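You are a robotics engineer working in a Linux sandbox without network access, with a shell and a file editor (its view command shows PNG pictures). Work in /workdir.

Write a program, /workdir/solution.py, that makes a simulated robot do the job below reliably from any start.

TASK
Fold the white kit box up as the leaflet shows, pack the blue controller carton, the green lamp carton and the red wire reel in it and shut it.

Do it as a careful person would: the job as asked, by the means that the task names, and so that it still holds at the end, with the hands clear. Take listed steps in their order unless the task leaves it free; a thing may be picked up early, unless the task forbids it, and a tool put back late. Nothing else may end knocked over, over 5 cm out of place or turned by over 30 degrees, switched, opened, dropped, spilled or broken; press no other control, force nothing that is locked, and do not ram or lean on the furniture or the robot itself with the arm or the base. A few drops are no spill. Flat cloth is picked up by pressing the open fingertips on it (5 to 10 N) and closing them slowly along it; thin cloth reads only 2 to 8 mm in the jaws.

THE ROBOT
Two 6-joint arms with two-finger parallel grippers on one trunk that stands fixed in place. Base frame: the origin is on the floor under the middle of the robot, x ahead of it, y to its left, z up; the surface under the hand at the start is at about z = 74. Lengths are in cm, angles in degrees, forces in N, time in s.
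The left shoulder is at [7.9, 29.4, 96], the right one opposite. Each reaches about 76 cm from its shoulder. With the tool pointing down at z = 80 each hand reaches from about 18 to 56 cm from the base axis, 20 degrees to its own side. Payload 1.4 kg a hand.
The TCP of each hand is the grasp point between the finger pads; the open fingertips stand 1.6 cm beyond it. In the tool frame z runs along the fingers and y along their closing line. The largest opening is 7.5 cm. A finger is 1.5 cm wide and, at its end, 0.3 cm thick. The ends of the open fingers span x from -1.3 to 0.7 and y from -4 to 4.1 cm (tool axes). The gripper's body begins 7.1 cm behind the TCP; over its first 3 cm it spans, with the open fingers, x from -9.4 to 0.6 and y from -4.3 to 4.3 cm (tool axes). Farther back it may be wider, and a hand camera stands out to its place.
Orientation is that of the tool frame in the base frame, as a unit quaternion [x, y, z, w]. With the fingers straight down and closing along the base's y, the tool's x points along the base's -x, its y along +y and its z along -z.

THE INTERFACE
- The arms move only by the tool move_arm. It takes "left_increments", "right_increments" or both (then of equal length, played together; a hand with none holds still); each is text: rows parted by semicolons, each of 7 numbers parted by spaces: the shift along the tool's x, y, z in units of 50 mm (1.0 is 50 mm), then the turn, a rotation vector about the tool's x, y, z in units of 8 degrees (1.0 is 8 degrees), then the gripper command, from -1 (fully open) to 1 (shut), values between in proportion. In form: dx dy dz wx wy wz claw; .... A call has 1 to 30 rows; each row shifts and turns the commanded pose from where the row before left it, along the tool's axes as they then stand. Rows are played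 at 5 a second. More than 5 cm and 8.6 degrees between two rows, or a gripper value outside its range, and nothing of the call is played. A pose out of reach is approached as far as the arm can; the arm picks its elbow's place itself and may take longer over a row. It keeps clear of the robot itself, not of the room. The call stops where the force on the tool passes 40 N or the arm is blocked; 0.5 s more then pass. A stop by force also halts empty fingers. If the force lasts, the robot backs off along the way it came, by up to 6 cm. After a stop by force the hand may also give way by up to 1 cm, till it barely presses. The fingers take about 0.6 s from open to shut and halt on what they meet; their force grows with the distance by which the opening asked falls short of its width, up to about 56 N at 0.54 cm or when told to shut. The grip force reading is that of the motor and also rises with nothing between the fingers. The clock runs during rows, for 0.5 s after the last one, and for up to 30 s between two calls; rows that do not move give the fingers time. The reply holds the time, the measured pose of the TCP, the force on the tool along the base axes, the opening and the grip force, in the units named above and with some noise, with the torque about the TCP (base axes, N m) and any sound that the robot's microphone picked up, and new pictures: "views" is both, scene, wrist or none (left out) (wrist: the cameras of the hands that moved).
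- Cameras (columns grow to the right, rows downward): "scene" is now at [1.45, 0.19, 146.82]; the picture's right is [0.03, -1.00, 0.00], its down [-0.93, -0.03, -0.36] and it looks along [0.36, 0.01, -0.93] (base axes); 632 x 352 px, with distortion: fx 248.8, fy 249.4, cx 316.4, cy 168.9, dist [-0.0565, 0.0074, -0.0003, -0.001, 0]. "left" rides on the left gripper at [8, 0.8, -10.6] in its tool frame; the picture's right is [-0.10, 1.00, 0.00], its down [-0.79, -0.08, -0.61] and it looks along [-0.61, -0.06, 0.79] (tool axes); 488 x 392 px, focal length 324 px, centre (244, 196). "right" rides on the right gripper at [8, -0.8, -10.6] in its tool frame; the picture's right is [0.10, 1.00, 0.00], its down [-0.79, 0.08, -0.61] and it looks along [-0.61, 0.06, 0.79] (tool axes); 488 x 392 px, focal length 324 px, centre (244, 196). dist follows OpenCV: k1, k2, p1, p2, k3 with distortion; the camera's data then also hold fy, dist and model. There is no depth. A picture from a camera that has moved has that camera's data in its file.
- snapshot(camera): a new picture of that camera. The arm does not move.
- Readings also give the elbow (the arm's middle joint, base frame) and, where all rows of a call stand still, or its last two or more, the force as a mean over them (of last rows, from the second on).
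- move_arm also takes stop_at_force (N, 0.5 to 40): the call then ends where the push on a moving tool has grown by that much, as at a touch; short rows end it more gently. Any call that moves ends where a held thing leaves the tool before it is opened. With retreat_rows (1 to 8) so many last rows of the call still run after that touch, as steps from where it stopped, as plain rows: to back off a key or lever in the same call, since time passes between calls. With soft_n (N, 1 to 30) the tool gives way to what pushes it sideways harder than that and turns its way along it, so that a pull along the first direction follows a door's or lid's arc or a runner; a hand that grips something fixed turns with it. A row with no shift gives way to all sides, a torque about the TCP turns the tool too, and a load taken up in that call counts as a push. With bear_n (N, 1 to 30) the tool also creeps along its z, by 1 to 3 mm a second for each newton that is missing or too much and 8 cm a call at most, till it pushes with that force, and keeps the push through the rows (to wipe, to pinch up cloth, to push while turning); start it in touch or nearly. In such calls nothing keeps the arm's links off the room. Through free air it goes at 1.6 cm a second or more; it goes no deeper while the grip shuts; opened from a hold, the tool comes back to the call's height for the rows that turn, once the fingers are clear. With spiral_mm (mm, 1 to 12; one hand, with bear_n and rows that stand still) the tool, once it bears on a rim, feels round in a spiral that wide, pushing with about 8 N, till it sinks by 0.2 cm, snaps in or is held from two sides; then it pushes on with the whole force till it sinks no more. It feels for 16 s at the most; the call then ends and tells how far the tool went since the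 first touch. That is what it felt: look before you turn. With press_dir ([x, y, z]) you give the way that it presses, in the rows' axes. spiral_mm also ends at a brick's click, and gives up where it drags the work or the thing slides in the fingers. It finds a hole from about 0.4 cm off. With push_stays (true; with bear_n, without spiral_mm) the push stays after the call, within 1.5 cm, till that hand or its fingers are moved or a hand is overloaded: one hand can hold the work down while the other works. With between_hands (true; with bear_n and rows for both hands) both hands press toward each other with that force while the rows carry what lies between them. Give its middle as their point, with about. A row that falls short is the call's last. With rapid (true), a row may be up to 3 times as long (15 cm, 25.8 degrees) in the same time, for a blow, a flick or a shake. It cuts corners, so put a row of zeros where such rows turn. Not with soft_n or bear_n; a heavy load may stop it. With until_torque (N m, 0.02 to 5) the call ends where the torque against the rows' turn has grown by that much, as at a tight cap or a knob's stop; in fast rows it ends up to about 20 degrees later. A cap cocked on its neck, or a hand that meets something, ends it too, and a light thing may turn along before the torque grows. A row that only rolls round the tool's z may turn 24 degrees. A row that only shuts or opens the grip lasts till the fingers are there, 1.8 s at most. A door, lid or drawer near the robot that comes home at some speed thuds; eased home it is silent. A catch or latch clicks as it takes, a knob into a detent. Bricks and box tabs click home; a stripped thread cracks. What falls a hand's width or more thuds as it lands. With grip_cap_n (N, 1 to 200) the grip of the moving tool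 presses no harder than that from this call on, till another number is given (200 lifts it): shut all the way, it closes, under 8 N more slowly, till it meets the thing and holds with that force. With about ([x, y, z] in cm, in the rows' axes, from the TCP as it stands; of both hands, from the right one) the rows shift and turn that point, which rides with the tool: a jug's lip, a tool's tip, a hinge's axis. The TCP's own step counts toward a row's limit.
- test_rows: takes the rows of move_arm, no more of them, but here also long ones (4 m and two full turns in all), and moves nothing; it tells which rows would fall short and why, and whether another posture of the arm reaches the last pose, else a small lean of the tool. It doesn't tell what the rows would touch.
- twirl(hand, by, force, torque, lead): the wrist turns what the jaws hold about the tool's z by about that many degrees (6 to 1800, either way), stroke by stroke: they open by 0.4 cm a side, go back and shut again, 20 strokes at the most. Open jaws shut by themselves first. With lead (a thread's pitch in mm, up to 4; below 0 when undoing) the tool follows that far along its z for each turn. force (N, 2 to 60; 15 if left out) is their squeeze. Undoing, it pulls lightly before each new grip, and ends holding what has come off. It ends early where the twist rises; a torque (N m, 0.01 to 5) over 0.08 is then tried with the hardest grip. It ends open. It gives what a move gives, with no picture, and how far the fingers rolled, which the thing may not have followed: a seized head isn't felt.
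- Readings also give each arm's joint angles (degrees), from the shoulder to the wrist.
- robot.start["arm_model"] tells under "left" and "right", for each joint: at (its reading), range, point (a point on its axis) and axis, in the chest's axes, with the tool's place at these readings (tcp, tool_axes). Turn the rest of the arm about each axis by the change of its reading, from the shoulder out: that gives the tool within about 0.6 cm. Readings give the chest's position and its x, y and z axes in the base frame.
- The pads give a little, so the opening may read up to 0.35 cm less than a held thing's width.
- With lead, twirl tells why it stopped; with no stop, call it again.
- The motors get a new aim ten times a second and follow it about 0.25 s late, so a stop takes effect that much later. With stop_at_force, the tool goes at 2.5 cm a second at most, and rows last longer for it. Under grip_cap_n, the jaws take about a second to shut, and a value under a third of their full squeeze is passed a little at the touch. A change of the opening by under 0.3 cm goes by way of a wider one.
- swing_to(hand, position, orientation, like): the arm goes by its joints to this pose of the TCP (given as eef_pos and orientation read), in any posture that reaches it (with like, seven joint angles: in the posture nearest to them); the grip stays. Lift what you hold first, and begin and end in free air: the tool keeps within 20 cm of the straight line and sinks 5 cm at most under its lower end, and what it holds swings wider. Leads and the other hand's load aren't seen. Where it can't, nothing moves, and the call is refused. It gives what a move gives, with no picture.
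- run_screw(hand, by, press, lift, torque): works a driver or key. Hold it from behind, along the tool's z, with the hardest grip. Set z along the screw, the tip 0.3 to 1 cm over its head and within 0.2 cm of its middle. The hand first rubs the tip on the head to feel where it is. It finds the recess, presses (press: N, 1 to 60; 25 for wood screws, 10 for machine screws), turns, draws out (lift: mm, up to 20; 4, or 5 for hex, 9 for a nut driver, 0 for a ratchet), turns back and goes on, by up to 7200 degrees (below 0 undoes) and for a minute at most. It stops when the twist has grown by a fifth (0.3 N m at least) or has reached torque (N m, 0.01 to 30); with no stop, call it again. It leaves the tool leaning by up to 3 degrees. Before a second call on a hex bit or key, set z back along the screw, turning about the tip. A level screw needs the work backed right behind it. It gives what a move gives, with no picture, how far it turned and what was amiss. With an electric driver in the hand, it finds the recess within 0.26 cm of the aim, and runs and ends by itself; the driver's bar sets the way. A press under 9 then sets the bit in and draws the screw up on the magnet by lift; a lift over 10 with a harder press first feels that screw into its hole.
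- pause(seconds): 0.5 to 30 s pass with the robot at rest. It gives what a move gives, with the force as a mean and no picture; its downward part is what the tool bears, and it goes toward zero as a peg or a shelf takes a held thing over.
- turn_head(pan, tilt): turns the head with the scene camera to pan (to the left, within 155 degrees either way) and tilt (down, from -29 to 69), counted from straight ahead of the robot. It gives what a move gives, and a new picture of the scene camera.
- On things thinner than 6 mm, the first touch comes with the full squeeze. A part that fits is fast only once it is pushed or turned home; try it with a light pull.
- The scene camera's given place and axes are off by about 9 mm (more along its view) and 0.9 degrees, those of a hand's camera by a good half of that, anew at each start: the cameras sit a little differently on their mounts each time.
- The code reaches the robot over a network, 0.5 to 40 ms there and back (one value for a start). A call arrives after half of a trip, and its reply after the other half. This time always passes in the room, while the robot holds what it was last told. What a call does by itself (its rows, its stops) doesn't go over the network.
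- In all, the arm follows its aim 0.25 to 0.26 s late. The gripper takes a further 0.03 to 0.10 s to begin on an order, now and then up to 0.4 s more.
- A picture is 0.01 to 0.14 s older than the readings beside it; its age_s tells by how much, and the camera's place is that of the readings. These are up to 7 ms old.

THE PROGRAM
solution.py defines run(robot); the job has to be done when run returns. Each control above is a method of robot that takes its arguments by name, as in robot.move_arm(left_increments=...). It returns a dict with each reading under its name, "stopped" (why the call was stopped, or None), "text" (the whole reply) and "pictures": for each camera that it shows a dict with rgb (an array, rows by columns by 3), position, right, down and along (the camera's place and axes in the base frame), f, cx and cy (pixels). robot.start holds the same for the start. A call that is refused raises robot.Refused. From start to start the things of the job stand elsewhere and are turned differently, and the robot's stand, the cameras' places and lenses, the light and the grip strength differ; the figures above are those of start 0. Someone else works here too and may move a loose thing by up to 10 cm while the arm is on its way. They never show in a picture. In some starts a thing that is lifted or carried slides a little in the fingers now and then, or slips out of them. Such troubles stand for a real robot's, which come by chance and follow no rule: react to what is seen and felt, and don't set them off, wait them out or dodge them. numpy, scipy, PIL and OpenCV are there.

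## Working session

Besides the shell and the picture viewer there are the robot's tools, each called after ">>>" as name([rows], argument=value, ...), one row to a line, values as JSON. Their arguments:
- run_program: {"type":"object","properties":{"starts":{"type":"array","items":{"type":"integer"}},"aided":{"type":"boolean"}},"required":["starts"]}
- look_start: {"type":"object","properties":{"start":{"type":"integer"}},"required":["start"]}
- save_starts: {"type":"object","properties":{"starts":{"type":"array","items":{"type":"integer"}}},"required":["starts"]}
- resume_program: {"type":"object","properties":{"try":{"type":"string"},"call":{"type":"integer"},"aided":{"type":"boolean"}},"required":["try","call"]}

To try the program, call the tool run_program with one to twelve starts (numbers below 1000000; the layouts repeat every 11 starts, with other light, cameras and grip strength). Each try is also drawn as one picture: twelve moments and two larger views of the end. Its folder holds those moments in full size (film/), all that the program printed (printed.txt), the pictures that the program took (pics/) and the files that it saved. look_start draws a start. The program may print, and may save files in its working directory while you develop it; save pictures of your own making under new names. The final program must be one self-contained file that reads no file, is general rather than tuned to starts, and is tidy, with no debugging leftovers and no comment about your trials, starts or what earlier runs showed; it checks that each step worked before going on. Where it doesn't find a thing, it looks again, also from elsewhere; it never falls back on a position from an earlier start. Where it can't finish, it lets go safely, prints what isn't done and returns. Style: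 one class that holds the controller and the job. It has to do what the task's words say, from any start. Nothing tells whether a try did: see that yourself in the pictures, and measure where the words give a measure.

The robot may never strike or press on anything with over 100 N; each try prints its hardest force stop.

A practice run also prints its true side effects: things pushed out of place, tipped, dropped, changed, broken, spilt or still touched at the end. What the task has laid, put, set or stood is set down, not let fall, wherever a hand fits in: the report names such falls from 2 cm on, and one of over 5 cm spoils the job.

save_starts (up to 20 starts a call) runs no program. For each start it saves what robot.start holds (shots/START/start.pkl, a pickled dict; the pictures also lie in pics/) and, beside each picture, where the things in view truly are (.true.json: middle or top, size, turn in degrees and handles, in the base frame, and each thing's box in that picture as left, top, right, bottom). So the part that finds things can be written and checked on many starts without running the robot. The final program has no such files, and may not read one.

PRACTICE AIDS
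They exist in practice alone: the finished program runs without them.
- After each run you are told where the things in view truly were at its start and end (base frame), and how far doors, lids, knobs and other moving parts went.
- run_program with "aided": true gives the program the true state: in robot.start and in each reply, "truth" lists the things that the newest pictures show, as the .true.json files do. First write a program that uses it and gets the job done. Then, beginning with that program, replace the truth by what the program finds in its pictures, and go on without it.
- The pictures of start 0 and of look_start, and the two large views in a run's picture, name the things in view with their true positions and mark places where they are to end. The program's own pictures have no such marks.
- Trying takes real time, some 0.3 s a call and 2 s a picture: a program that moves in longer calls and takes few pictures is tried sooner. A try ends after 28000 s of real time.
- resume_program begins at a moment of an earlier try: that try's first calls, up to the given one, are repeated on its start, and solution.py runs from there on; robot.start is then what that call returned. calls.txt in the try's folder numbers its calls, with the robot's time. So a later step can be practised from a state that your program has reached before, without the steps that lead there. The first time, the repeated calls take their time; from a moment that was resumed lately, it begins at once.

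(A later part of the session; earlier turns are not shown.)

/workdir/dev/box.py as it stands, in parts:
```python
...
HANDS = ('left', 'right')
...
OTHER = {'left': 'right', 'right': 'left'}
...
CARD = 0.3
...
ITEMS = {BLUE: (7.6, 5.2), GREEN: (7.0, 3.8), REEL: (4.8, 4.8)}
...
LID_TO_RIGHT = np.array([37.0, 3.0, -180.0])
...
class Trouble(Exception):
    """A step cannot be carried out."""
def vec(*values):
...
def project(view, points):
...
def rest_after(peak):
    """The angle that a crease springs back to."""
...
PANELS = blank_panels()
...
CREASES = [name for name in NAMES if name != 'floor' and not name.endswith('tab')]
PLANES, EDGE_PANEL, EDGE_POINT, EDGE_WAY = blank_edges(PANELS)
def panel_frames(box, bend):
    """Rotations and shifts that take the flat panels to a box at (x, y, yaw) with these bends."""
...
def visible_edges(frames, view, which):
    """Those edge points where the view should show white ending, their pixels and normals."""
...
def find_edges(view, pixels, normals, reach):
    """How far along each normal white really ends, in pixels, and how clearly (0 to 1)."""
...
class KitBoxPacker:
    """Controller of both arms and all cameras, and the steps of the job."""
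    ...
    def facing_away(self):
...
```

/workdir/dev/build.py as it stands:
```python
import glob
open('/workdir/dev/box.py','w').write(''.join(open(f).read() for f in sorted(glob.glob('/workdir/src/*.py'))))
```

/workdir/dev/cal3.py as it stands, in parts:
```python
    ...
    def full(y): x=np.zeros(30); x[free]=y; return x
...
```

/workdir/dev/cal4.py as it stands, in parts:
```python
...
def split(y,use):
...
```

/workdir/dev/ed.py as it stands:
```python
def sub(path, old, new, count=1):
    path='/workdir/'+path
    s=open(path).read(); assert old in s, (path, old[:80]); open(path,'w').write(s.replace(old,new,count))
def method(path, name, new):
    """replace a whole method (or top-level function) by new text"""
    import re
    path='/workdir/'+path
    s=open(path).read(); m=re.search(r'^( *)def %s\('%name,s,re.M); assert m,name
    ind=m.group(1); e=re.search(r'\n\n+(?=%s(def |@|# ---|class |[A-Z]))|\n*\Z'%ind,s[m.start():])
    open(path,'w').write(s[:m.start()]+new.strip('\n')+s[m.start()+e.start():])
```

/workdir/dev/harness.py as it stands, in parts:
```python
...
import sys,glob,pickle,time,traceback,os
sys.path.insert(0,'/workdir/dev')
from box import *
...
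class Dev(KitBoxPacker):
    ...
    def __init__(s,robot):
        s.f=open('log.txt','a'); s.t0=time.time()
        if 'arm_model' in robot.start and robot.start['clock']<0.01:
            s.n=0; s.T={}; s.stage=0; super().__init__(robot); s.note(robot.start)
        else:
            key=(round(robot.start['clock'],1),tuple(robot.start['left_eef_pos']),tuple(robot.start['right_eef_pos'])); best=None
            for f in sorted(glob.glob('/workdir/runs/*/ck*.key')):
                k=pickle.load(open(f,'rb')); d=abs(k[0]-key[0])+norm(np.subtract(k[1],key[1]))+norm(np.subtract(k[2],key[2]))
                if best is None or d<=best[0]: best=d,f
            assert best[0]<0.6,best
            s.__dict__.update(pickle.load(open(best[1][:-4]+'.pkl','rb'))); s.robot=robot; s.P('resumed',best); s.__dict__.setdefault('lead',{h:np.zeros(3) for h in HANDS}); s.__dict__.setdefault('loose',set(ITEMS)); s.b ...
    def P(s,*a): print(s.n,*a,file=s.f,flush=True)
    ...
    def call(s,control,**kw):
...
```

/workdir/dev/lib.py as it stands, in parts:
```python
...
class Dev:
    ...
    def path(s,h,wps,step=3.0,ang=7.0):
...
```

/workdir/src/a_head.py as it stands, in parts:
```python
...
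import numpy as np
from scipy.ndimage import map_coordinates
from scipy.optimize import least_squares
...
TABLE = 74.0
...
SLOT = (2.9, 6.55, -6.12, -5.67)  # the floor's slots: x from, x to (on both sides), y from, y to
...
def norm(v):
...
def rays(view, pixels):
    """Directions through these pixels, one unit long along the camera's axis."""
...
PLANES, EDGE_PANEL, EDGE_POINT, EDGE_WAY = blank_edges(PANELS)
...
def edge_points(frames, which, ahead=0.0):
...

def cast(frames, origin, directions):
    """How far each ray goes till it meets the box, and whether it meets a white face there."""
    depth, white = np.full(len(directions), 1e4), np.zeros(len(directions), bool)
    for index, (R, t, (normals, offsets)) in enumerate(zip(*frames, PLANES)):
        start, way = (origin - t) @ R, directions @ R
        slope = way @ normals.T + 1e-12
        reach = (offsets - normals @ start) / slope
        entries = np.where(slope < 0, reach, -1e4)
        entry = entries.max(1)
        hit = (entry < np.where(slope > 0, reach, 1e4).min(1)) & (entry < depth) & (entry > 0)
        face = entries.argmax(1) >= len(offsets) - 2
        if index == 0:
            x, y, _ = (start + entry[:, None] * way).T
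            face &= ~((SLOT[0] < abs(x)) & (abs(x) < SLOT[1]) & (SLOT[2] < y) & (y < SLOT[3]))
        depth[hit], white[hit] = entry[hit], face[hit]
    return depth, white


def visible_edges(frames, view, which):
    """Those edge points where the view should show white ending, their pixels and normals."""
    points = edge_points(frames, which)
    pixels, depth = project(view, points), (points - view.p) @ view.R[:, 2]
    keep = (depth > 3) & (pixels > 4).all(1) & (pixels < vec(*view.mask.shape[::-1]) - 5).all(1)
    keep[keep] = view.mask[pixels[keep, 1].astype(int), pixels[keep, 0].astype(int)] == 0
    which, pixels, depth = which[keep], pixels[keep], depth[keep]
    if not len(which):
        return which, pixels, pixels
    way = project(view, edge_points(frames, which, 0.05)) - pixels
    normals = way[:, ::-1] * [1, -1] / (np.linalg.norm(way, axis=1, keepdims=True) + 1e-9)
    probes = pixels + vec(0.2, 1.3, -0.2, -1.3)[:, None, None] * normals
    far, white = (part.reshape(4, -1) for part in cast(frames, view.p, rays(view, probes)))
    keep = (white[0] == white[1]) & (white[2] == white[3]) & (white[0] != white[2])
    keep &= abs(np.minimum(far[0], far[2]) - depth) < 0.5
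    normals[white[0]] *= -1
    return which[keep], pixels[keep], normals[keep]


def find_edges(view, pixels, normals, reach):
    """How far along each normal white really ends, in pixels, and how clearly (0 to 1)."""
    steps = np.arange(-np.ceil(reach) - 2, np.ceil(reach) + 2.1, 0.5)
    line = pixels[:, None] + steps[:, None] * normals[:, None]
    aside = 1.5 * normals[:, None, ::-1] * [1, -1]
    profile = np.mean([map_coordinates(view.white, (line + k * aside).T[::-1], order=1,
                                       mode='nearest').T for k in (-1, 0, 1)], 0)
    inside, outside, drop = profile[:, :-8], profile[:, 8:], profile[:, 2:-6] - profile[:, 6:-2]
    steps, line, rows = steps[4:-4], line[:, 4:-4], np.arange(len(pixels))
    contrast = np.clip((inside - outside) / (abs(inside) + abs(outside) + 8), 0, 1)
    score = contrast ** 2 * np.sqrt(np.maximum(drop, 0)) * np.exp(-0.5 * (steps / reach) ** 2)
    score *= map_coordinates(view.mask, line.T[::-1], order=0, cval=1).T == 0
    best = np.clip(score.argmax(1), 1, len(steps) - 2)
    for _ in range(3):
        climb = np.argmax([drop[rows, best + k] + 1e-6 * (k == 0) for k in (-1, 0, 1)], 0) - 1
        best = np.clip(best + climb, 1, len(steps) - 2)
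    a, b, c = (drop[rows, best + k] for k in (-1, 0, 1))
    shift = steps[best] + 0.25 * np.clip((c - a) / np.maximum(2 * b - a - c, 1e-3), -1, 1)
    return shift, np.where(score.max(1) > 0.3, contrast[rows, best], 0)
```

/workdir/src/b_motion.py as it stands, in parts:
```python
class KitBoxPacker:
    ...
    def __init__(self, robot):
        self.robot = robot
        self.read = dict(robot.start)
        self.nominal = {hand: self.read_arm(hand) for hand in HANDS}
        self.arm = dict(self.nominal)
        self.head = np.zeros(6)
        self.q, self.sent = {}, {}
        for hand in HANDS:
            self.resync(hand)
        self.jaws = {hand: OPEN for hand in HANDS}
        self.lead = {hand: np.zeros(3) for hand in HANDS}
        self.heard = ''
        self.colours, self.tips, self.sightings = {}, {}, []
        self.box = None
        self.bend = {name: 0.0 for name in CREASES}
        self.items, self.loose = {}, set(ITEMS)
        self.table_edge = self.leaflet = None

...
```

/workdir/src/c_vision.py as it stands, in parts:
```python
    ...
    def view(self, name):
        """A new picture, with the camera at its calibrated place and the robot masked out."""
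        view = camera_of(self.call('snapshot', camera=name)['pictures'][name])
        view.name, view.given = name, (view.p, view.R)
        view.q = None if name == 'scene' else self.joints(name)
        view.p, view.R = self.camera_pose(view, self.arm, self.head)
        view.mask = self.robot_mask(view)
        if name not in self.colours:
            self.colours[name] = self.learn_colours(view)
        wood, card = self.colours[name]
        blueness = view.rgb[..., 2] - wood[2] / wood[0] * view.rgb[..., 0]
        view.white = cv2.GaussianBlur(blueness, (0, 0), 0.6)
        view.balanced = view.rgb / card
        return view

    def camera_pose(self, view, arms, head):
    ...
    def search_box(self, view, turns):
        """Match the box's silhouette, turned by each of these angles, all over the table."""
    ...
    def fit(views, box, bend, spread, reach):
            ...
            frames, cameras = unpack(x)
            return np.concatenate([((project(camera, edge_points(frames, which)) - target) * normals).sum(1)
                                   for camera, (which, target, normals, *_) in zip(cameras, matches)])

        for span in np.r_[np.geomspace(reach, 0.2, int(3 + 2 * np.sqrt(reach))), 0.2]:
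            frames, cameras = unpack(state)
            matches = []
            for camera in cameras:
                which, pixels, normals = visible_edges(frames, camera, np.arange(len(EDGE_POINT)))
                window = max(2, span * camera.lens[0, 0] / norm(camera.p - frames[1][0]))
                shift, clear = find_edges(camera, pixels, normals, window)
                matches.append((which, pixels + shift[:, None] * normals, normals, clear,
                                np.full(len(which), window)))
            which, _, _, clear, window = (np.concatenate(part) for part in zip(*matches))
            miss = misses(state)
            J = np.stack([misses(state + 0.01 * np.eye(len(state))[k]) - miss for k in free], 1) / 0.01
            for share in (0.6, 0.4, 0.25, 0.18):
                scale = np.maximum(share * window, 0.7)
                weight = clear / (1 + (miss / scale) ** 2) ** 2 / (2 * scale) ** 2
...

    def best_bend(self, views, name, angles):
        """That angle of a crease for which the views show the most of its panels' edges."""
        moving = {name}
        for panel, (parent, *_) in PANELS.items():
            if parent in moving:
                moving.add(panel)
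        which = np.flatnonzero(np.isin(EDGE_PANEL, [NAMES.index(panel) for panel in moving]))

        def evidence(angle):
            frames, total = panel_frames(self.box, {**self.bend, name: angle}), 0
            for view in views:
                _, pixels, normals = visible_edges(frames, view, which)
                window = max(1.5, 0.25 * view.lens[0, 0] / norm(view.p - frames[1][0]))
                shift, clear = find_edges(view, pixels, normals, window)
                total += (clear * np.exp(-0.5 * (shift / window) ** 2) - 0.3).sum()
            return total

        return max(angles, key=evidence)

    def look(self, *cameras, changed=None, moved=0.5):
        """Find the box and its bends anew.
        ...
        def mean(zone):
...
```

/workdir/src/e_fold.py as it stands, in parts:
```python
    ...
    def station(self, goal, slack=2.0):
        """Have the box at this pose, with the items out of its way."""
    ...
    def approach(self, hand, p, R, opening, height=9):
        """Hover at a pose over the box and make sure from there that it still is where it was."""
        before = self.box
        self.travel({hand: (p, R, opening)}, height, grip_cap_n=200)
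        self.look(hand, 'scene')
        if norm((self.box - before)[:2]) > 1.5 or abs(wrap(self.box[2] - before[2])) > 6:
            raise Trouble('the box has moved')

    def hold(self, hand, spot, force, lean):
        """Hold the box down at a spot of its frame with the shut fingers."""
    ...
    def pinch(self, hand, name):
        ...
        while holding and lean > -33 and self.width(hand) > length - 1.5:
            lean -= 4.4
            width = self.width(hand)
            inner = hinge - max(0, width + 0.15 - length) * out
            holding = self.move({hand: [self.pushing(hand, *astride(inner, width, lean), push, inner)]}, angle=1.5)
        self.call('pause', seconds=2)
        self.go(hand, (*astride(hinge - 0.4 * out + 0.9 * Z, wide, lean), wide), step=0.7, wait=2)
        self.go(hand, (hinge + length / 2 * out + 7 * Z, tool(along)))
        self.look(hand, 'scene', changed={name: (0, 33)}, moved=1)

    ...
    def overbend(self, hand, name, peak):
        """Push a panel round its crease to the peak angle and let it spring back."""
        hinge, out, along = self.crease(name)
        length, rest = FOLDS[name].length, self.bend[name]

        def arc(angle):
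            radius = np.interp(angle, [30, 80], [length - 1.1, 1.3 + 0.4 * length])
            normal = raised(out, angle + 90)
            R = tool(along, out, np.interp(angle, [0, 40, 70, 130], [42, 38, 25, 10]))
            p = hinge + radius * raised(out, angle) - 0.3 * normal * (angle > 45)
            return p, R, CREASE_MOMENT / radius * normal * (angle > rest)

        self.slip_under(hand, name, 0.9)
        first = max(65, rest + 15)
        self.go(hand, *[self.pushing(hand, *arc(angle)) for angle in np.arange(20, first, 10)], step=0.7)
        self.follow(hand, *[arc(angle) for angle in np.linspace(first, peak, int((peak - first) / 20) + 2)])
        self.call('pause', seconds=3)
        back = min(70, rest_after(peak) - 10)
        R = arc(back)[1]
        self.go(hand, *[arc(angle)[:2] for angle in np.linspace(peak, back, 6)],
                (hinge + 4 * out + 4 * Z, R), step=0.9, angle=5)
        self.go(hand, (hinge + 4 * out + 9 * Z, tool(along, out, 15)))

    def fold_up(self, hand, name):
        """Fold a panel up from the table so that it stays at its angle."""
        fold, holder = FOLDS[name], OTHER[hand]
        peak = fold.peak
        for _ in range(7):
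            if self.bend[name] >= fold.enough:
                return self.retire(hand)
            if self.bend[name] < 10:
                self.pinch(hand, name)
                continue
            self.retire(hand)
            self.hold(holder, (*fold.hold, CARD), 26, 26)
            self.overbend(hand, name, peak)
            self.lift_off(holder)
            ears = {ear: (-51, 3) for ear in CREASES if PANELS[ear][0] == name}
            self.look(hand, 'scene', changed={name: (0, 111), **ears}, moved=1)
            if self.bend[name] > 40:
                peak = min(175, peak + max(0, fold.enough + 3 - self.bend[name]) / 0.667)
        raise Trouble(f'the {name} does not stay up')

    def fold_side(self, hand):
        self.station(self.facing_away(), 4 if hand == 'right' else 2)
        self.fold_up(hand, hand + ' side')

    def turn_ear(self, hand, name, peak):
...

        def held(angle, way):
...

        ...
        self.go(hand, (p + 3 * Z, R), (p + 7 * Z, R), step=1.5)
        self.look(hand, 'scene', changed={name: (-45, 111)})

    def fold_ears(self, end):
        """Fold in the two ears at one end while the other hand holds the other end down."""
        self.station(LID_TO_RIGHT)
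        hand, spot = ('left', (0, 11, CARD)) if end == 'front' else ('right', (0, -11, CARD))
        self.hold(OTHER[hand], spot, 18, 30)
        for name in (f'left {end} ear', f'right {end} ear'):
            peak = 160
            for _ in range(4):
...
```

```bash
cd /workdir && cut -c1-150 runs/055_start2/log.txt | grep -v "settle\|travel\|fold_up/pinch" | head -75
```

```text
255 resumed (np.float64(0.05048675597924129), '/workdir/runs/054_start2/ck0255.key')
256 look  0.75 box [ 36.1   1.4 -89.2] err [ 0.7 -0.2 -0.2] RS=85 RF=-14 RB=-9(-14) LS=95(87) LF=-0(-30) LB=0(-30)
257 look  0.75 box [ 36.1   1.4 -89.3] err [ 0.7 -0.2 -0.3] RS=84 RF=-14 RB=-9(-14) LS=96(87) LF=-0(-30) LB=0(-30)
258 item blue s [33.1 37.5  2.3] err [ 0.9 -0.2  0.3]
258 item gree s [ 33.3 -38.1   6.5] err [ 0.5 -0.4  4.5]
258 item red  s [ 43.1 -38.    0. ] err [ 0.5 -0.4  0. ]
261 look ls 0.57 box [ 36.1   1.4 -89.2] err [ 0.7 -0.2 -0.2] RS=85 RF=-14 RB=-11(-14) LS=95(87) LF=-0(-30) LB=0(-30)
263 station/carry l[-8.8 -1.7  2.6] F[ 0 -1  0] w4.0 LS=87 RS=84 LF=-30 RF=-14 LB=-30 RB=-14 B35.4,1.6,-89 t0
264 carry/grip l[-8.8 -1.8  2.4] F[0 0 3] w0.2 LS=90 RS=84 LF=-30 RF=-14 LB=-30 RB=-14 B35.4,1.7,-89 t0
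265 station/carry l[-3.   9.5  2.5] F[-4 -6  1] w0.2 LS=90 RS=84 LF=-30 RF=-14 LB=-30 RB=-14 B36.4,2.9,-178 t0
266 carry/grip l[-8.6 -1.6  2.4] F[ 3 -3  0] w3.0 LS=88 RS=84 LF=-30 RF=-14 LB=-30 RB=-14 B36.4,2.9,-178 t0
267 station/carry l[-8.6 -1.6  5.9] F[-1  1 -2] w3.0 LS=88 RS=84 LF=-30 RF=-14 LB=-30 RB=-14 B36.4,2.9,-178 t0
269 look  0.55 box [  37.1    2.5 -178.5] err [ 0.7 -0.4 -0.5] RS=85 RF=-14 RB=-10(-14) LS=94(88) LF=-0(-30) LB=0(-30)
272 look rs 0.60 box [  37.     2.6 -178.7] err [ 0.6 -0.3 -0.7] RS=85 RF=-14 RB=-10(-14) LS=90 LF=-0(-30) LB=0(-30)
275 hold/press r[ 0.  11.   0.3] F[1 0 2] w0.0 LS=88 RS=84 LF=-30 RF=-14 LB=-30 RB=-14 B36.4,2.9,-178 t0
276 hold/press r[ 0.1 11.1 -0. ] F[ 0  4 13] w0.0 LS=87 RS=84 LF=-30 RF=-14 LB=-30 RB=-14 B36.4,2.9,-178 t0
277 hold/press r[ 0.1 11.2 -0.1] F[ 1  3 18] w0.0 LS=87 RS=84 LF=-30 RF=-14 LB=-30 RB=-14 B36.4,2.9,-178 t0
281 fold_ears/turn_ear l[ -8.6 -11.1   3. ] F[ 2 -1  4] w3.5 LS=81 RS=84 LF=-32 RF=-14 LB=-30 RB=-14 B36.4,2.9,-178 t0
282 turn_ear/grip l[ -8.7 -10.9   2.8] F[-1  1  0] w0.0 LS=81 RS=84 LF=-32 RF=-14 LB=-30 RB=-14 B36.4,2.9,-178 t0
283 fold_ears/turn_ear l[-5.1 -3.1  2.5] F[ 0  0 -1] w0.0 LS=81 RS=84 LF=-32 RF=-14 LB=-30 RB=-14 B36.4,2.9,-178 t0
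284 fold_ears/turn_ear l[-6.9 -1.9  2.6] F[-1  0  1] w0.0 LS=81 RS=84 LF=-32 RF=-14 LB=-30 RB=-14 B36.4,2.9,-178 t0
285 fold_ears/turn_ear l[-6.9 -1.9  2.6] F[0 0 1] w0.0 r[ 0.1 11.1 -0. ] F[ 0  2 18] w0.0 LS=81 RS=84 LF=-32 RF=-14 LB=-30 RB=-14 B36.4,2.9,-178 t0
286 fold_ears/turn_ear l[-3.6 -6.1  2.4] F[-3  2 -1] w0.0 LS=81 RS=84 LF=-32 RF=-14 LB=-30 RB=-14 B36.4,3.0,-178 t0
287 turn_ear/grip l[-3.6 -6.2  2.4] F[-4  2 -2] w2.2 LS=81 RS=84 LF=-32 RF=-14 LB=-30 RB=-14 B36.4,3.0,-178 t0
288 fold_ears/turn_ear l[-4.1 -5.9  9. ] F[-1  0 -2] w2.2 LS=81 RS=84 LF=-32 RF=-14 LB=-30 RB=-14 B36.4,3.0,-178 t0
290 look ls 0.58 box [  37.     2.8 -178.5] err [ 0.6 -0.2 -0.5] RS=85 RF=-14 RB=-10(-14) LS=89(81) LF=-33 LB=0(-30)
294 fold_ears/turn_ear l[-11.4 -10.    2.9] F[ 0 -1  2] w3.5 LS=81 RS=84 LF=-32 RF=-14 LB=-30 RB=-14 B36.4,3.0,-178 t0
295 turn_ear/grip l[-11.4 -10.1   2.8] F[2 1 4] w0.2 LS=87 RS=84 LF=-33 RF=-14 LB=-30 RB=-14 B36.4,3.0,-178 t2
296 fold_ears/turn_ear l[-3.7 -4.2  3.2] F[ 6 -7  8] w0.3 LS=91 RS=84 LF=124 RF=-14 LB=-30 RB=-14 B35.5,3.0,-173 t2
297 fold_ears/turn_ear l[-5.6 -2.9  3.3] F[ 3 -9 12] w0.2 LS=89 RS=84 LF=153 RF=-14 LB=-30 RB=-14 B35.5,3.0,-173 t2
298 fold_ears/turn_ear l[-5.8 -2.9  3.2] F[ 3 -7 12] w0.2 r[-0.1 11.3 -0.1] F[-1  3 16] w0.0 LS=88 RS=84 LF=154 RF=-14 LB=-30 RB=-14 B35.5,3.0,-173 t2
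299 fold_ears/turn_ear l[-3.1 -6.6  3.2] F[ 1 -5  8] w0.2 LS=87 RS=84 LF=90 RF=-14 LB=-30 RB=-14 B35.5,3.0,-173 t0
300 turn_ear/grip l[-3.9 -6.1  2.9] F[-1  0  1] w2.2 LS=87 RS=84 LF=86 RF=-14 LB=-30 RB=-14 B35.5,3.0,-173 t0
301 fold_ears/turn_ear l[-4.2 -5.9  9.3] F[-1  0 -2] w2.2 LS=85 RS=84 LF=85 RF=-14 LB=-30 RB=-14 B35.5,3.0,-173 t0
303 look ls 0.64 box [  36.2    2.9 -173.1] err [ 0.7 -0.1 -0.1] RS=85 RF=-14 RB=-10(-14) LS=86 LF=86 LB=0(-30)
307 fold_ears/turn_ear l[ 10.1 -11.    2.9] F[0 1 1] w3.5 LS=85 RS=84 LF=85 RF=-14 LB=-30 RB=-14 B35.5,3.0,-173 t0
308 turn_ear/grip l[  9.9 -10.9   2.9] F[ 1 -1  4] w0.2 LS=85 RS=88 LF=85 RF=-14 LB=-30 RB=-14 B35.5,3.0,-173 t0
309 fold_ears/turn_ear l[ 4.4 -8.3  3.1] F[-1  2 -2] w0.2 LS=85 RS=90 LF=85 RF=66 LB=-30 RB=-14 B35.5,3.0,-173 t0
310 fold_ears/turn_ear l[ 4.4 -8.2  3.1] F[-2  0 -2] w0.2 r[ 0.1 11.4 -0.1] F[-2  2 17] w0.0 LS=85 RS=90 LF=85 RF=67 LB=-30 RB=-14 B35.5,3.0,-173 t0
311 fold_ears/turn_ear l[  6.1 -10.4   3. ] F[-1  1 -1] w0.2 LS=85 RS=89 LF=85 RF=33 LB=-30 RB=-14 B35.5,3.0,-173 t0
312 turn_ear/grip l[  6.5 -10.3   3. ] F[-2  1 -1] w2.2 LS=85 RS=85 LF=85 RF=32 LB=-30 RB=-14 B35.5,3.0,-173 t0
313 fold_ears/turn_ear l[  6.4 -10.1  10. ] F[ 0 -2 -1] w2.2 LS=85 RS=85 LF=85 RF=32 LB=-30 RB=-14 B35.5,3.0,-173 t0
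315 look ls 0.64 box [  36.     2.7 -172.8] err [ 0.5 -0.3  0.2] RS=84 RF=31 RB=-10(-14) LS=85 LF=84 LB=0(-30)
319 fold_ears/turn_ear l[ 7.3 -9.2  3. ] F[0 0 2] w3.5 LS=85 RS=85 LF=85 RF=32 LB=-30 RB=-14 B35.5,3.0,-173 t0
320 turn_ear/grip l[ 7.1 -9.1  2.9] F[0 0 0] w0.2 LS=85 RS=89 LF=85 RF=31 LB=-30 RB=-14 B35.5,3.1,-173 t0
321 fold_ears/turn_ear l[ 6.9 -4.2  3.1] F[ 0 -2  2] w0.2 LS=85 RS=89 LF=85 RF=140 LB=-30 RB=-14 B35.4,3.1,-173 t1
322 fold_ears/turn_ear l[ 7.7 -3.7  3. ] F[-3 -1  7] w0.2 LS=85 RS=90 LF=85 RF=158 LB=-30 RB=-14 B35.4,3.1,-173 t1
323 fold_ears/turn_ear l[ 7.8 -3.7  3. ] F[-3 -1  7] w0.2 r[ 0.1 11.1 -0. ] F[-1  3 16] w0.0 LS=85 RS=89 LF=85 RF=158 LB=-30 RB=-14 B35.4,3.1,-173 t1
324 fold_ears/turn_ear l[ 5.7 -6.2  2.9] F[-3  0  0] w0.2 LS=85 RS=89 LF=85 RF=94 LB=-30 RB=-14 B35.4,3.1,-173 t0
325 turn_ear/grip l[ 5.7 -6.2  2.9] F[ 0 -1 -1] w2.2 LS=85 RS=85 LF=85 RF=88 LB=-30 RB=-14 B35.4,3.1,-173 t0
326 fold_ears/turn_ear l[ 5.6 -6.2  9.9] F[ 0  0 -1] w2.2 LS=85 RS=85 LF=85 RF=88 LB=-30 RB=-14 B35.4,3.1,-173 t0
328 look ls 0.68 box [  36.    3. -173.] err [ 0.6 -0.1 -0. ] RS=85 RF=89 RB=-11(-14) LS=87 LF=84 LB=0(-30)
330 fold_ears/lift_off r[-0.1 11.7  0.6] F[-1  1 -3] w0.0 LS=85 RS=85 LF=85 RF=88 LB=-30 RB=-14 B35.4,3.0,-173 t0
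331 fold_ears/lift_off r[-0.  13.1  6.2] F[ 0 -1 -2] w0.0 LS=85 RS=85 LF=85 RF=88 LB=-30 RB=-14 B35.4,3.0,-173 t0
333  LS=85 RS=85 LF=85 RF=88 LB=-30 RB=-14 B35.4,3.0,-173 t0
333 MARK 4 fold the front ears clock 606.4 real 158
334 look  0.72 box [  36.1    2.7 -173.1] err [ 0.7 -0.3 -0.1] RS=85 RF=89 RB=-11(-14) LS=87 LF=84 LB=0(-30)
335 item blue s [33.1 37.5  2.3] err [ 0.9 -0.2  0.3]
335 item gree s [ 33.3 -38.2   5.4] err [ 0.5 -0.5  3.4]
335 item red  s [ 43.1 -38.    0. ] err [ 0.5 -0.4  0. ]
338 look ls 0.69 box [  36.1    2.7 -173.1] err [ 0.7 -0.3 -0.1] RS=85 RF=88 RB=-13 LS=85 LF=85 LB=0(-30)
340 station/carry l[-8.3 -1.6  2.6] F[0 0 1] w4.0 LS=85 RS=85 LF=85 RF=88 LB=-30 RB=-14 B35.4,3.0,-173 t0
341 carry/grip l[-8.3 -1.5  2.4] F[-1  2  3] w0.2 LS=90 RS=85 LF=85 RF=88 LB=-30 RB=-14 B35.0,2.9,-172 t0
342 station/carry l[-9.5 -0.5  2.6] F[ 3 -3  1] w0.2 LS=90 RS=85 LF=85 RF=88 LB=-30 RB=-14 B36.2,3.1,-179 t1
343 carry/grip l[-8.5 -1.4  2.6] F[ 2 -2  1] w3.0 LS=88 RS=85 LF=85 RF=88 LB=-30 RB=-14 B36.2,3.1,-179 t0
344 station/carry l[-8.6 -1.3  5.9] F[ 0  0 -1] w3.0 LS=88 RS=85 LF=85 RF=88 LB=-30 RB=-14 B36.2,3.1,-179 t0
346 look  0.64 box [  36.9    2.7 -179.1] err [ 0.7 -0.4 -0.1] RS=84 RF=88 RB=-13 LS=85(88) LF=85 LB=0(-30)
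349 look ls 0.71 box [  36.9    2.9 -179.2] err [ 0.7 -0.2 -0.2] RS=85 RF=88 RB=-13 LS=89 LF=84 LB=0(-30)
352 hold/press l[  0.2 -11.    0.2] F[ 0 -1  2] w0.0 LS=88 RS=85 LF=85 RF=88 LB=-30 RB=-14 B36.2,3.1,-179 t0
353 hold/press l[  0.3 -11.2  -0. ] F[-2 -6 18] w0.0 LS=88 RS=85 LF=85 RF=88 LB=-30 RB=-14 B36.2,3.1,-179 t0
357 fold_ears/turn_ear r[-8.7 10.8  3. ] F[0 0 2] w3.5 LS=81 RS=85 LF=85 RF=88 LB=-32 RB=-14 B36.2,3.1,-179 t0
358 turn_ear/grip r[-8.7 10.8  2.8] F[4 2 1] w0.0 LS=81 RS=85 LF=85 RF=88 LB=-32 RB=-14 B36.2,3.1,-179 t0
359 fold_ears/turn_ear r[-5.3  3.1  3. ] F[-3 -2  0] w0.0 LS=81 RS=84 LF=85 RF=88 LB=-31 RB=-14 B36.2,3.1,-179 t0
360 fold_ears/turn_ear r[-7.   2.   3.1] F[4 1 0] w0.0 LS=81 RS=84 LF=85 RF=88 LB=-31 RB=-14 B36.2,3.1,-179 t0
361 fold_ears/turn_ear l[  0.2 -11.1  -0. ] F[ 0 -4 17] w0.0 r[-7.1  1.9  3.1] F[-1  0  0] w0.0 LS=81 RS=84 LF=85 RF=88 LB=-31 RB=-14 B36.2,3.1,-179 t
```

```bash
cd /workdir && cat dev/offline.py; cat > dev/ov.py <<'EOF'
"""overlay: ov.py run n[,n] [est|true]"""
import sys,glob; sys.path.insert(0,'/workdir/dev')
from harness import *
def load(run,n):
    d=pickle.load(open(glob.glob('/workdir/runs/%s*/v%04d.pkl'%(run,n))[0],'rb')); v=SimpleNamespace(**d); v.rgb=v.rgb.astype(np.float32)
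    KitBoxPacker.colour(v,*v.colours); v.true={k:v.T[k]['now'] if k in v.T else 0 for k in CREASES}; return v
def overlay(v,box,bend,scale=2,size=(480,400),edges=True):
    fr=panel_frames(box,bend); im=(255*(np.clip(v.rgb,0,255)/255)**0.8).astype(np.uint8); im[v.mask>0]=im[v.mask>0]*0.7+[0,0,60]
    if v.name=='scene': scale*=2.2
    c=project(v,fr[1][0]+fr[0][0]@vec(0,4,2))*scale if v.name=='scene' else vec(244,196)*scale
    im=cv2.resize(im,None,fx=scale,fy=scale,interpolation=cv2.INTER_CUBIC)
    if edges:
        w,px,nm=visible_edges(fr,v,np.arange(len(EDGE_POINT))); sh,cl=find_edges(v,px,nm,2)
        for p,s_,k in zip(px,sh,cl): cv2.circle(im,tuple(((p+0.5)*scale).astype(int)),1,(0,200,0) if k>0.25 and abs(s_)<1.5 else (255,0,0),-1)
    return cv2.getRectSubPix(im,size,tuple(map(float,c)))
if __name__=='__main__':
    ims=[]
    for n in sys.argv[2].split(','):
        v=load(sys.argv[1],int(n)); mode=sys.argv[3] if len(sys.argv)>3 else 'true'
        ims.append(overlay(v,v.box,v.true if mode=='true' else v.bend,1.25,(610,490),mode!='none'))
    ims+=[0*ims[0]]*(len(ims)%2)
    cv2.imwrite('/workdir/tmp/a.png',np.vstack([np.hstack(ims[i:i+2]) for i in range(0,len(ims),2)])[...,::-1])
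EOF
python3 - <<'EOF'
import sys; sys.path.insert(0,'/workdir/dev')
from ed import *
sub('src/c_vision.py',"""        wood, card = self.colours[name]
        blueness = view.rgb[..., 2] - wood[2] / wood[0] * view.rgb[..., 0]
        view.white = cv2.GaussianBlur(blueness, (0, 0), 0.6)
        view.balanced = view.rgb / card
        return view
""","""        self.colour(view, *self.colours[name])
        return view

    @staticmethod
    def colour(view, wood, card):
        blueness = view.rgb[..., 2] - wood[2] / wood[0] * view.rgb[..., 0]
        view.white = cv2.GaussianBlur(blueness, (0, 0), 0.6)
        view.balanced = view.rgb / card
""")
EOF
python3 dev/build.py; python3 dev/ov.py 055 256,260,269,289
```

```text
"""survey + item finding on saved pictures"""
import sys; sys.path.insert(0,'/workdir/dev')
from harness import *
os.chdir('/workdir/tmp')
class Fake:
    Refused=KeyError
    def __init__(s,st):
        s.start=pickle.load(open('/workdir/runs/046_start%d/r000.pkl'%st,'rb')); s.r=pickle.load(open('/workdir/runs/046_start%d/r002.pkl'%st,'rb'))
    def __getattr__(s,k): return lambda **kw:s.r
for st in (0,2,14,17):
    s=Dev(Fake(st)); s.f=sys.stdout; t=time.time(); s.survey(); print(time.time()-t); v=s.view('scene')
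    for n in ITEMS: s.find_item(v,n)
    print(time.time()-t)
    im=v.rgb[...,::-1].astype(np.uint8).copy(); im[v.mask>0]//=2; cv2.imwrite('a.png',cv2.resize(im,None,fx=2,fy=2))
```

View /workdir/tmp/a.png

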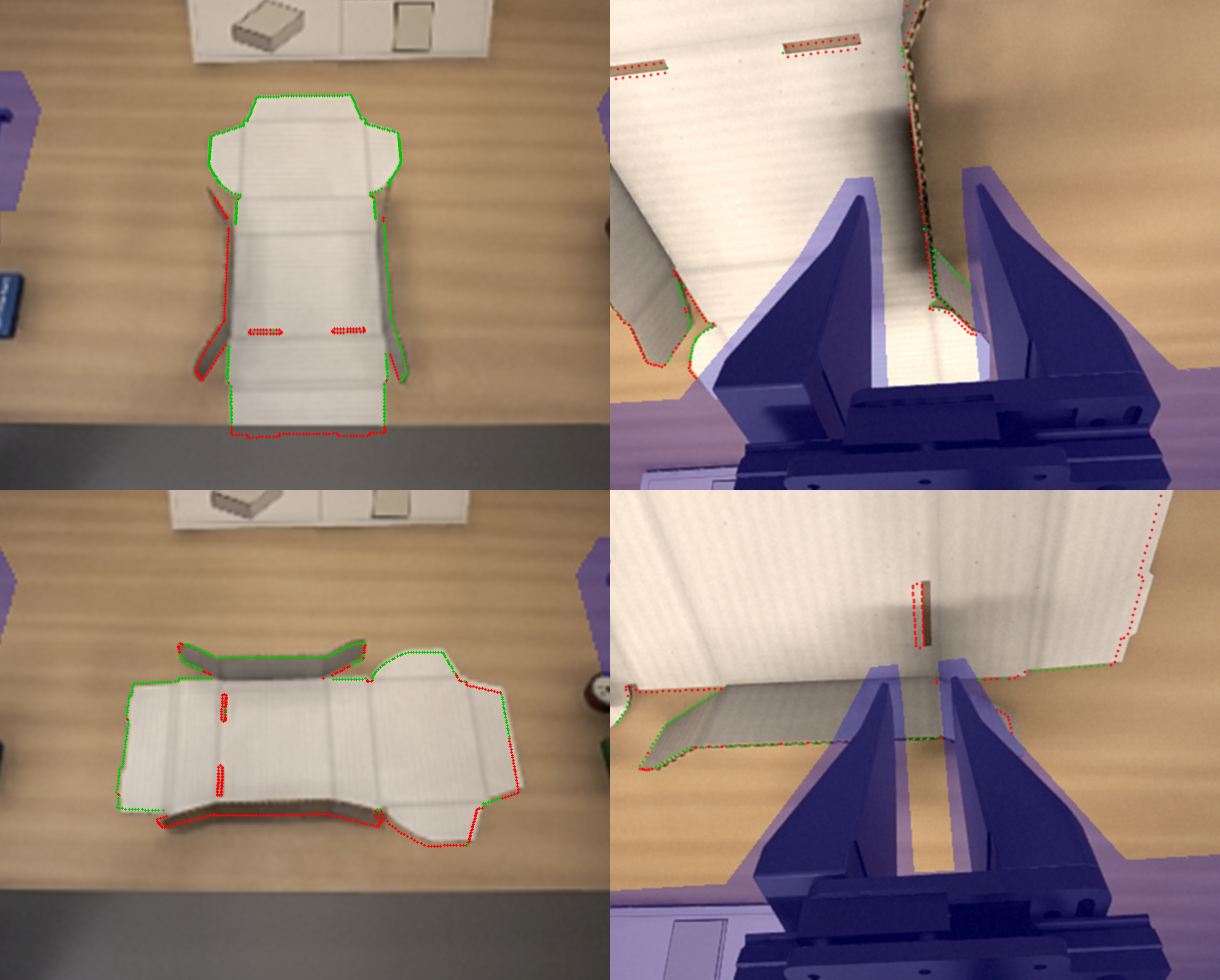

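```bash
cd /workdir && python3 - <<'EOF'
import sys; sys.path.insert(0,'/workdir/dev')
from ed import *
method('src/a_head.py','cast','''
def cast(frames, origin, directions):
    """How far each ray goes till it meets the box, and whether it meets a face turned up there."""
    depth, lit = np.full(len(directions), 1e4), np.zeros(len(directions), bool)
    for index, (R, t, (normals, offsets)) in enumerate(zip(*frames, PLANES)):
        start, way = (origin - t) @ R, directions @ R
        slope = way @ normals.T + 1e-12
        reach = (offsets - normals @ start) / slope
        entries = np.where(slope < 0, reach, -1e4)
        entry, plane = entries.max(1), entries.argmax(1)
        hit = (entry < np.where(slope > 0, reach, 1e4).min(1)) & (entry < depth) & (entry > 0)
        face = (plane >= len(offsets) - 2) & (normals[plane] @ R[2] > 0.6)
        if index == 0:
            x, y, _ = (start + entry[:, None] * way).T
            face &= ~((SLOT[0] < abs(x)) & (abs(x) < SLOT[1]) & (SLOT[2] < y) & (y < SLOT[3]))
        depth[hit], lit[hit] = entry[hit], face[hit]
    return depth, lit
''')
method('src/a_head.py','visible_edges','''
def visible_edges(frames, view, which):
    """Those of the edge points that the view should show, with their pixels and outward normals.

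    An edge is of kind 0 where a bright face ends, of kind 1 where a steep one stands out on the table.
    """
    points = edge_points(frames, which)
    pixels, depth = project(view, points), (points - view.p) @ view.R[:, 2]
    keep = (depth > 3) & (pixels > 4).all(1) & (pixels < vec(*view.mask.shape[::-1]) - 5).all(1)
    keep[keep] = view.mask[pixels[keep, 1].astype(int), pixels[keep, 0].astype(int)] == 0
    which, pixels, depth, high = which[keep], pixels[keep], depth[keep], points[keep, 2] > TABLE + 1
    if not len(which):
        return which, pixels, pixels, which
    way = project(view, edge_points(frames, which, 0.05)) - pixels
    normals = way[:, ::-1] * [1, -1] / (np.linalg.norm(way, axis=1, keepdims=True) + 1e-9)
    probes = pixels + vec(0.2, 1.3, -0.2, -1.3)[:, None, None] * normals
    far, lit = (part.reshape(4, -1) for part in cast(frames, view.p, rays(view, probes)))
    kind = (high & ~lit.any(0)).astype(int)
    inside = np.where(kind, far < 1e3, lit)
    keep = (inside[0] == inside[1]) & (inside[2] == inside[3]) & (inside[0] != inside[2])
    keep &= abs(np.minimum(far[0], far[2]) - depth) < 0.4
    normals[inside[0]] *= -1
    return which[keep], pixels[keep], normals[keep], kind[keep]
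''')
sub('src/a_head.py','''def find_edges(view, pixels, normals, reach):
    """How far along each normal white really ends, in pixels, and how clearly (0 to 1)."""''','''def find_edges(view, pixels, normals, kind, reach):
    """How far along each normal the edge really lies, in pixels, and how clear it is (0 to 1)."""''')
sub('src/a_head.py','''    profile = np.mean([map_coordinates(view.white, (line + k * aside).T[::-1], order=1,
                                       mode='nearest').T for k in (-1, 0, 1)], 0)
''','''    layer = np.broadcast_to(kind, (len(steps), len(kind)))
    profile = np.mean([map_coordinates(view.card, (layer, *(line + k * aside).T[::-1]), order=1,
                                       mode='nearest').T for k in (-1, 0, 1)], 0)
''')
sub('src/c_vision.py',"""        view.white = cv2.GaussianBlur(blueness, (0, 0), 0.6)
""","""        darkness = 0.5 * np.maximum(0.8 * wood[0] - view.rgb[..., 0], 0)
        view.card = gaussian_filter([blueness, blueness + darkness], (0, 0.6, 0.6))
""")
sub('src/a_head.py','import map_coordinates','import gaussian_filter, map_coordinates')
sub('src/c_vision.py',"which, pixels, normals = visible_edges(frames, camera,","which, pixels, normals, kind = visible_edges(frames, camera,")
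sub('src/c_vision.py',"find_edges(camera, pixels, normals, window)","find_edges(camera, pixels, normals, kind, window)")
sub('src/c_vision.py',"_, pixels, normals = visible_edges(frames, view, which)","_, *edges = visible_edges(frames, view, which)")
sub('src/c_vision.py',"find_edges(view, pixels, normals, window)","find_edges(view, *edges, window)")
sub('dev/ov.py',"w,px,nm=visible_edges(fr,v,np.arange(len(EDGE_POINT))); sh,cl=find_edges(v,px,nm,2)","w,px,nm,kd=visible_edges(fr,v,np.arange(len(EDGE_POINT))); sh,cl=find_edges(v,px,nm,kd,2)")
EOF
python3 dev/build.py; cat > dev/lk.py <<'EOF'
"""replay looks offline: lk.py run 'n,n' 'LS:0:111,...' """
import sys; sys.path.insert(0,'/workdir/dev')
from ov import *
LONG={v:k for k,v in SH.items()}
class Off(Dev):
    def __init__(s,run,ns,start='true'):
        s.vs=[load(run,n) for n in ns]; v=s.vs[0]; s.box=v.box; s.T=v.T; s.bend={k:a*(abs(a)>3) for k,a in (v.true if start=='true' else v.bend).items()}; s.f=sys.stdout; s.n=ns[0]; s.colours={v.name:v.colours for v in s.vs}
    def view(s,name): return next(v for v in s.vs if v.name==name)
if __name__=='__main__':
    ims=[]
    for spec in sys.argv[2:]:
        ns,ch=spec.split('/'); s=Off(sys.argv[1],[int(n) for n in ns.split(',')]); t=time.time()
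        ch={LONG[c.split(':')[0]]:tuple(map(int,c.split(':')[1:])) for c in ch.split(',') if c}
        for k,(lo,hi) in ch.items(): s.bend[k]=0. if lo<=0 else lo
        f=s.look(*[v.name for v in s.vs],changed=ch,moved=1); print('   %.1fs'%(time.time()-t))
        ims+=[overlay(c,s.box,s.bend,1.25,(610,490)) for c in f.cameras]
    ims=ims[:4]; ims+=[0*ims[0]]*(len(ims)%2)
    cv2.imwrite('/workdir/tmp/a.png',np.vstack([np.hstack(ims[i:i+2]) for i in range(0,len(ims),2)])[...,::-1])
EOF
python3 dev/lk.py 054 200,201/LS:0:111,LF:-51:3,LB:-51:3 252,253/RS:0:111,RF:-51:3,RB:-51:3 174,175/LS:0:33 226,227/RS:0:33;  cp tmp/a.png tmp/b.png; python3 dev/lk.py 055 269/LS:0:111,LF:-51:3,LB:-51:3,RS:0:111,RF:-51:3,RB:-51:3 256/LS:0:111,LF:-51:3,LB:-51:3,RS:0:111,RF:-51:3,RB:-51:3  302,303/LF:-45:111 314,315/RF:-45:111 327,328/RF:-45:111
```

```text
200 look ls 0.79 box [ 36.    0.7 -89.2] err [ 0.6 -0.2 -0.2] LS=87 LF=-27(-30) LB=-16(-30)
   1.7s
252 look rs 0.77 box [ 36.1   1.4 -89.3] err [ 0.7 -0.2 -0.3] RS=84 RF=-12(-14) RB=-0(-14) LS=89 LF=-30 LB=-31
   2.2s
174 look ls 0.75 box [ 36.1   0.8 -89.4] err [ 0.6 -0.2 -0.4] LS=19
   1.0s
226 look rs 0.73 box [ 36.2   1.5 -89.2] err [ 0.6 -0.1 -0.2] RS=18 LS=89 LF=-29 LB=-30
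   1.1s
269 look s 0.80 box [  37.     2.5 -178.5] err [ 0.6 -0.4 -0.5] RS=84 RF=-13 RB=-16 LS=94(88) LF=-28(-30) LB=-28
   3.2s
256 look s 0.72 box [ 36.1   1.4 -89.3] err [ 0.7 -0.2 -0.3] RS=87(84) RF=-15 RB=-0(-14) LS=91(87) LF=-28 LB=0(-30)
   3.0s
302 look ls 0.78 box [  36.1    2.9 -173.3] err [ 0.6 -0.1 -0.3] RS=84 RF=-14 RB=-14 LS=88(85) LF=86 LB=-30
   0.9s
314 look ls 0.69 box [  36.1    2.6 -172.9] err [ 0.6 -0.4  0.1] RS=85 RF=29(32) RB=-15 LS=85 LF=85 LB=-30
   0.6s
327 look ls 0.91 box [  36.    3. -173.] err [ 0.6 -0.1 -0. ] RS=85 RF=89 RB=-14 LS=85 LF=85 LB=-30
   0.9s
```

View /workdir/tmp/b.png

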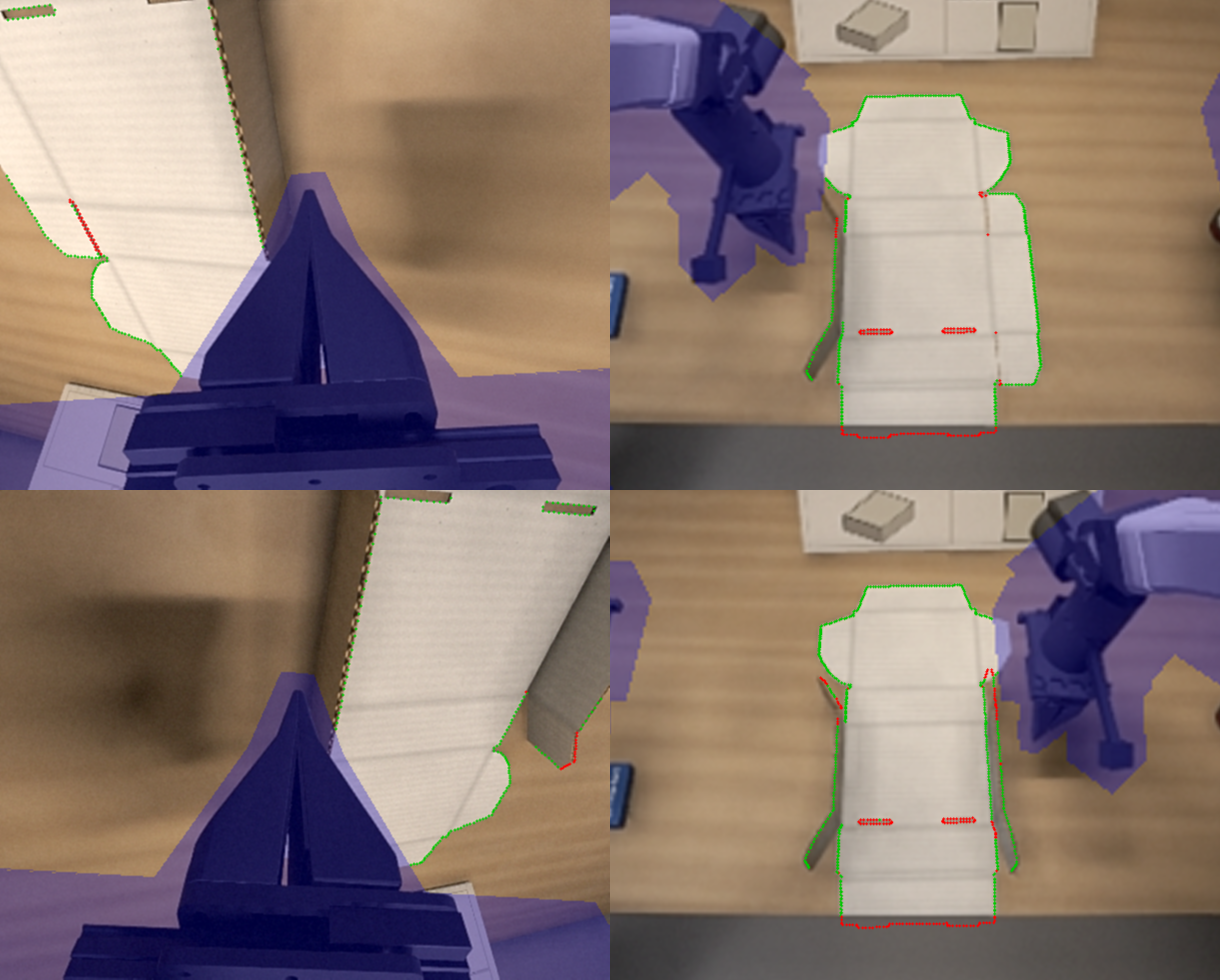

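```bash
cd /workdir && cut -c1-150 runs/055_start2/log.txt | grep -v "settle\|travel\|fold_up/pinch" | tail -n +82 | grep "look\|!\|MARK\|TROU"; python3 - <<'EOF'
import sys; sys.path.insert(0,'/workdir/dev')
from ed import *
method('src/c_vision.py','look','''
    def look(self, *cameras, moved=0.5):
        """Find the box anew, and the bends of the creases being worked on.

        `moved` is how far the box is likely to have gone.
        """
        views = [self.view(name) for name in (*cameras, 'scene')]

        def refit(loose, moved):
            bends = [6 if name in loose else 2 * (self.bend[name] != 0) for name in CREASES]
            spread = np.r_[moved, moved, 4 * moved, bends]
            for view in views:
                spread = np.r_[spread, np.repeat([0.03, 0.02] if view.name == 'scene' else [0.1, 0.25], 3)]
            return self.fit(views, self.box, self.bend, spread, 1.5 * moved + 0.3)

        fit = refit((), moved)
        if fit.share < 0.55:
            self.box = self.search_box(views[-1], range(-45, 46, 3))
            fit = max(fit, refit((), 1.0), key=lambda result: result.share)
        self.box = fit.box
        if self.working:
            for name in list(self.working) * min(2, len(self.working)):
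                self.bend[name] = self.best_bend(views, name)
            fit = refit(self.working, 0.3)
        if fit.share < 0.4:
            raise Trouble('the box is not to be seen as expected')
        self.box = fit.box
        self.bend = {name: angle * (abs(angle) > 3) for name, angle in fit.bend.items()}
        return fit
''')
sub('src/c_vision.py',"def best_bend(self, views, name, angles):","def best_bend(self, views, name):")
sub('src/c_vision.py',"frames, total = panel_frames(self.box, {**self.bend, name: angle}), 0","frames = panel_frames(self.box, {**self.bend, name: angle})\n            total = 2 * np.exp(-0.5 * ((angle - self.bend[name]) / 8) ** 2)")
sub('src/c_vision.py',"        return max(angles, key=evidence)","        return max(np.arange(*self.working[name], 3.0), key=evidence)")
sub('src/b_motion.py',"        self.items, self.loose","        self.working = {}  # the creases being worked on, each with the range of its bend\n        self.items, self.loose")
s=open('src/e_fold.py').read()
s=s.replace("self.look(hand, 'scene', changed={name: (0, 33)}, moved=1)","self.look(hand, moved=1)")
s=s.replace("self.look(hand, 'scene', changed={name: (-45, 111)})","self.look(hand)")
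s=s.replace("""            ears = {ear: (-51, 3) for ear in CREASES if PANELS[ear][0] == name}
            self.look(hand, 'scene', changed={name: (0, 111), **ears}, moved=1)
""","""            self.look(hand, moved=1)
""")
s=s.replace("self.look(hand, 'scene')","self.look(hand)")
s=s.replace("""        self.call('pause', seconds=3)
        back = min(70, rest_after(peak) - 10)
""","""        self.call('pause', seconds=3)
        self.bend[name] = rest_after(peak - 10)
        back = min(70, self.bend[name] - 5)
""")
s=s.replace("""        self.station(self.facing_away(), 4 if hand == 'right' else 2)
""","""        self.working = {hand + ' side': (0, 112), hand + ' front ear': (-51, 4), hand + ' back ear': (-51, 4)}
        self.station(self.facing_away(), 4)
""")
s=s.replace("""        self.station(LID_TO_RIGHT)
        hand, spot = ('left', (0, 11, CARD)) if end == 'front' else ('right', (0, -11, CARD))
        self.hold(OTHER[hand], spot, 18, 30)
        for name in (f'left {end} ear', f'right {end} ear'):
""","""        self.working = {f'{side} {end} ear': (-51, 115) for side in HANDS}
        self.station(LID_TO_RIGHT, 3)
        hand, spot = ('left', (0, 11, CARD)) if end == 'front' else ('right', (0, -11, CARD))
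        self.hold(OTHER[hand], spot, 22, 30)
        for name in self.working:
""")
open('src/e_fold.py','w').write(s)
sub('dev/harness.py',"s.__dict__.setdefault('loose',set(ITEMS))","s.__dict__.setdefault('loose',set(ITEMS)); s.__dict__.setdefault('working',{})")
sub('dev/lk.py',"f=s.look(*[v.name for v in s.vs],changed=ch,moved=1)","s.working=ch; f=s.look(*[v.name for v in s.vs[:-1]],moved=1)")
EOF
python3 dev/build.py
```

```text
379 look rs 0.68 box [  36.7    2.5 -179.9] err [ 0.6 -0.4 -0.9] RS=85 RF=88 RB=-14 LS=88 LF=83 LB=85
391 look rs 0.73 box [  36.7    2.5 -179.8] err [ 0.6 -0.4 -0.8] RS=85 RF=89 RB=33 LS=89 LF=83 LB=86
403 look rs 0.64 box [  36.7    2.4 -179.6] err [ 0.6 -0.4 -0.6] RS=85 RF=88 RB=89 LS=89 LF=84 LB=86
408 MARK 5 fold the back ears clock 752.3 real 321
```

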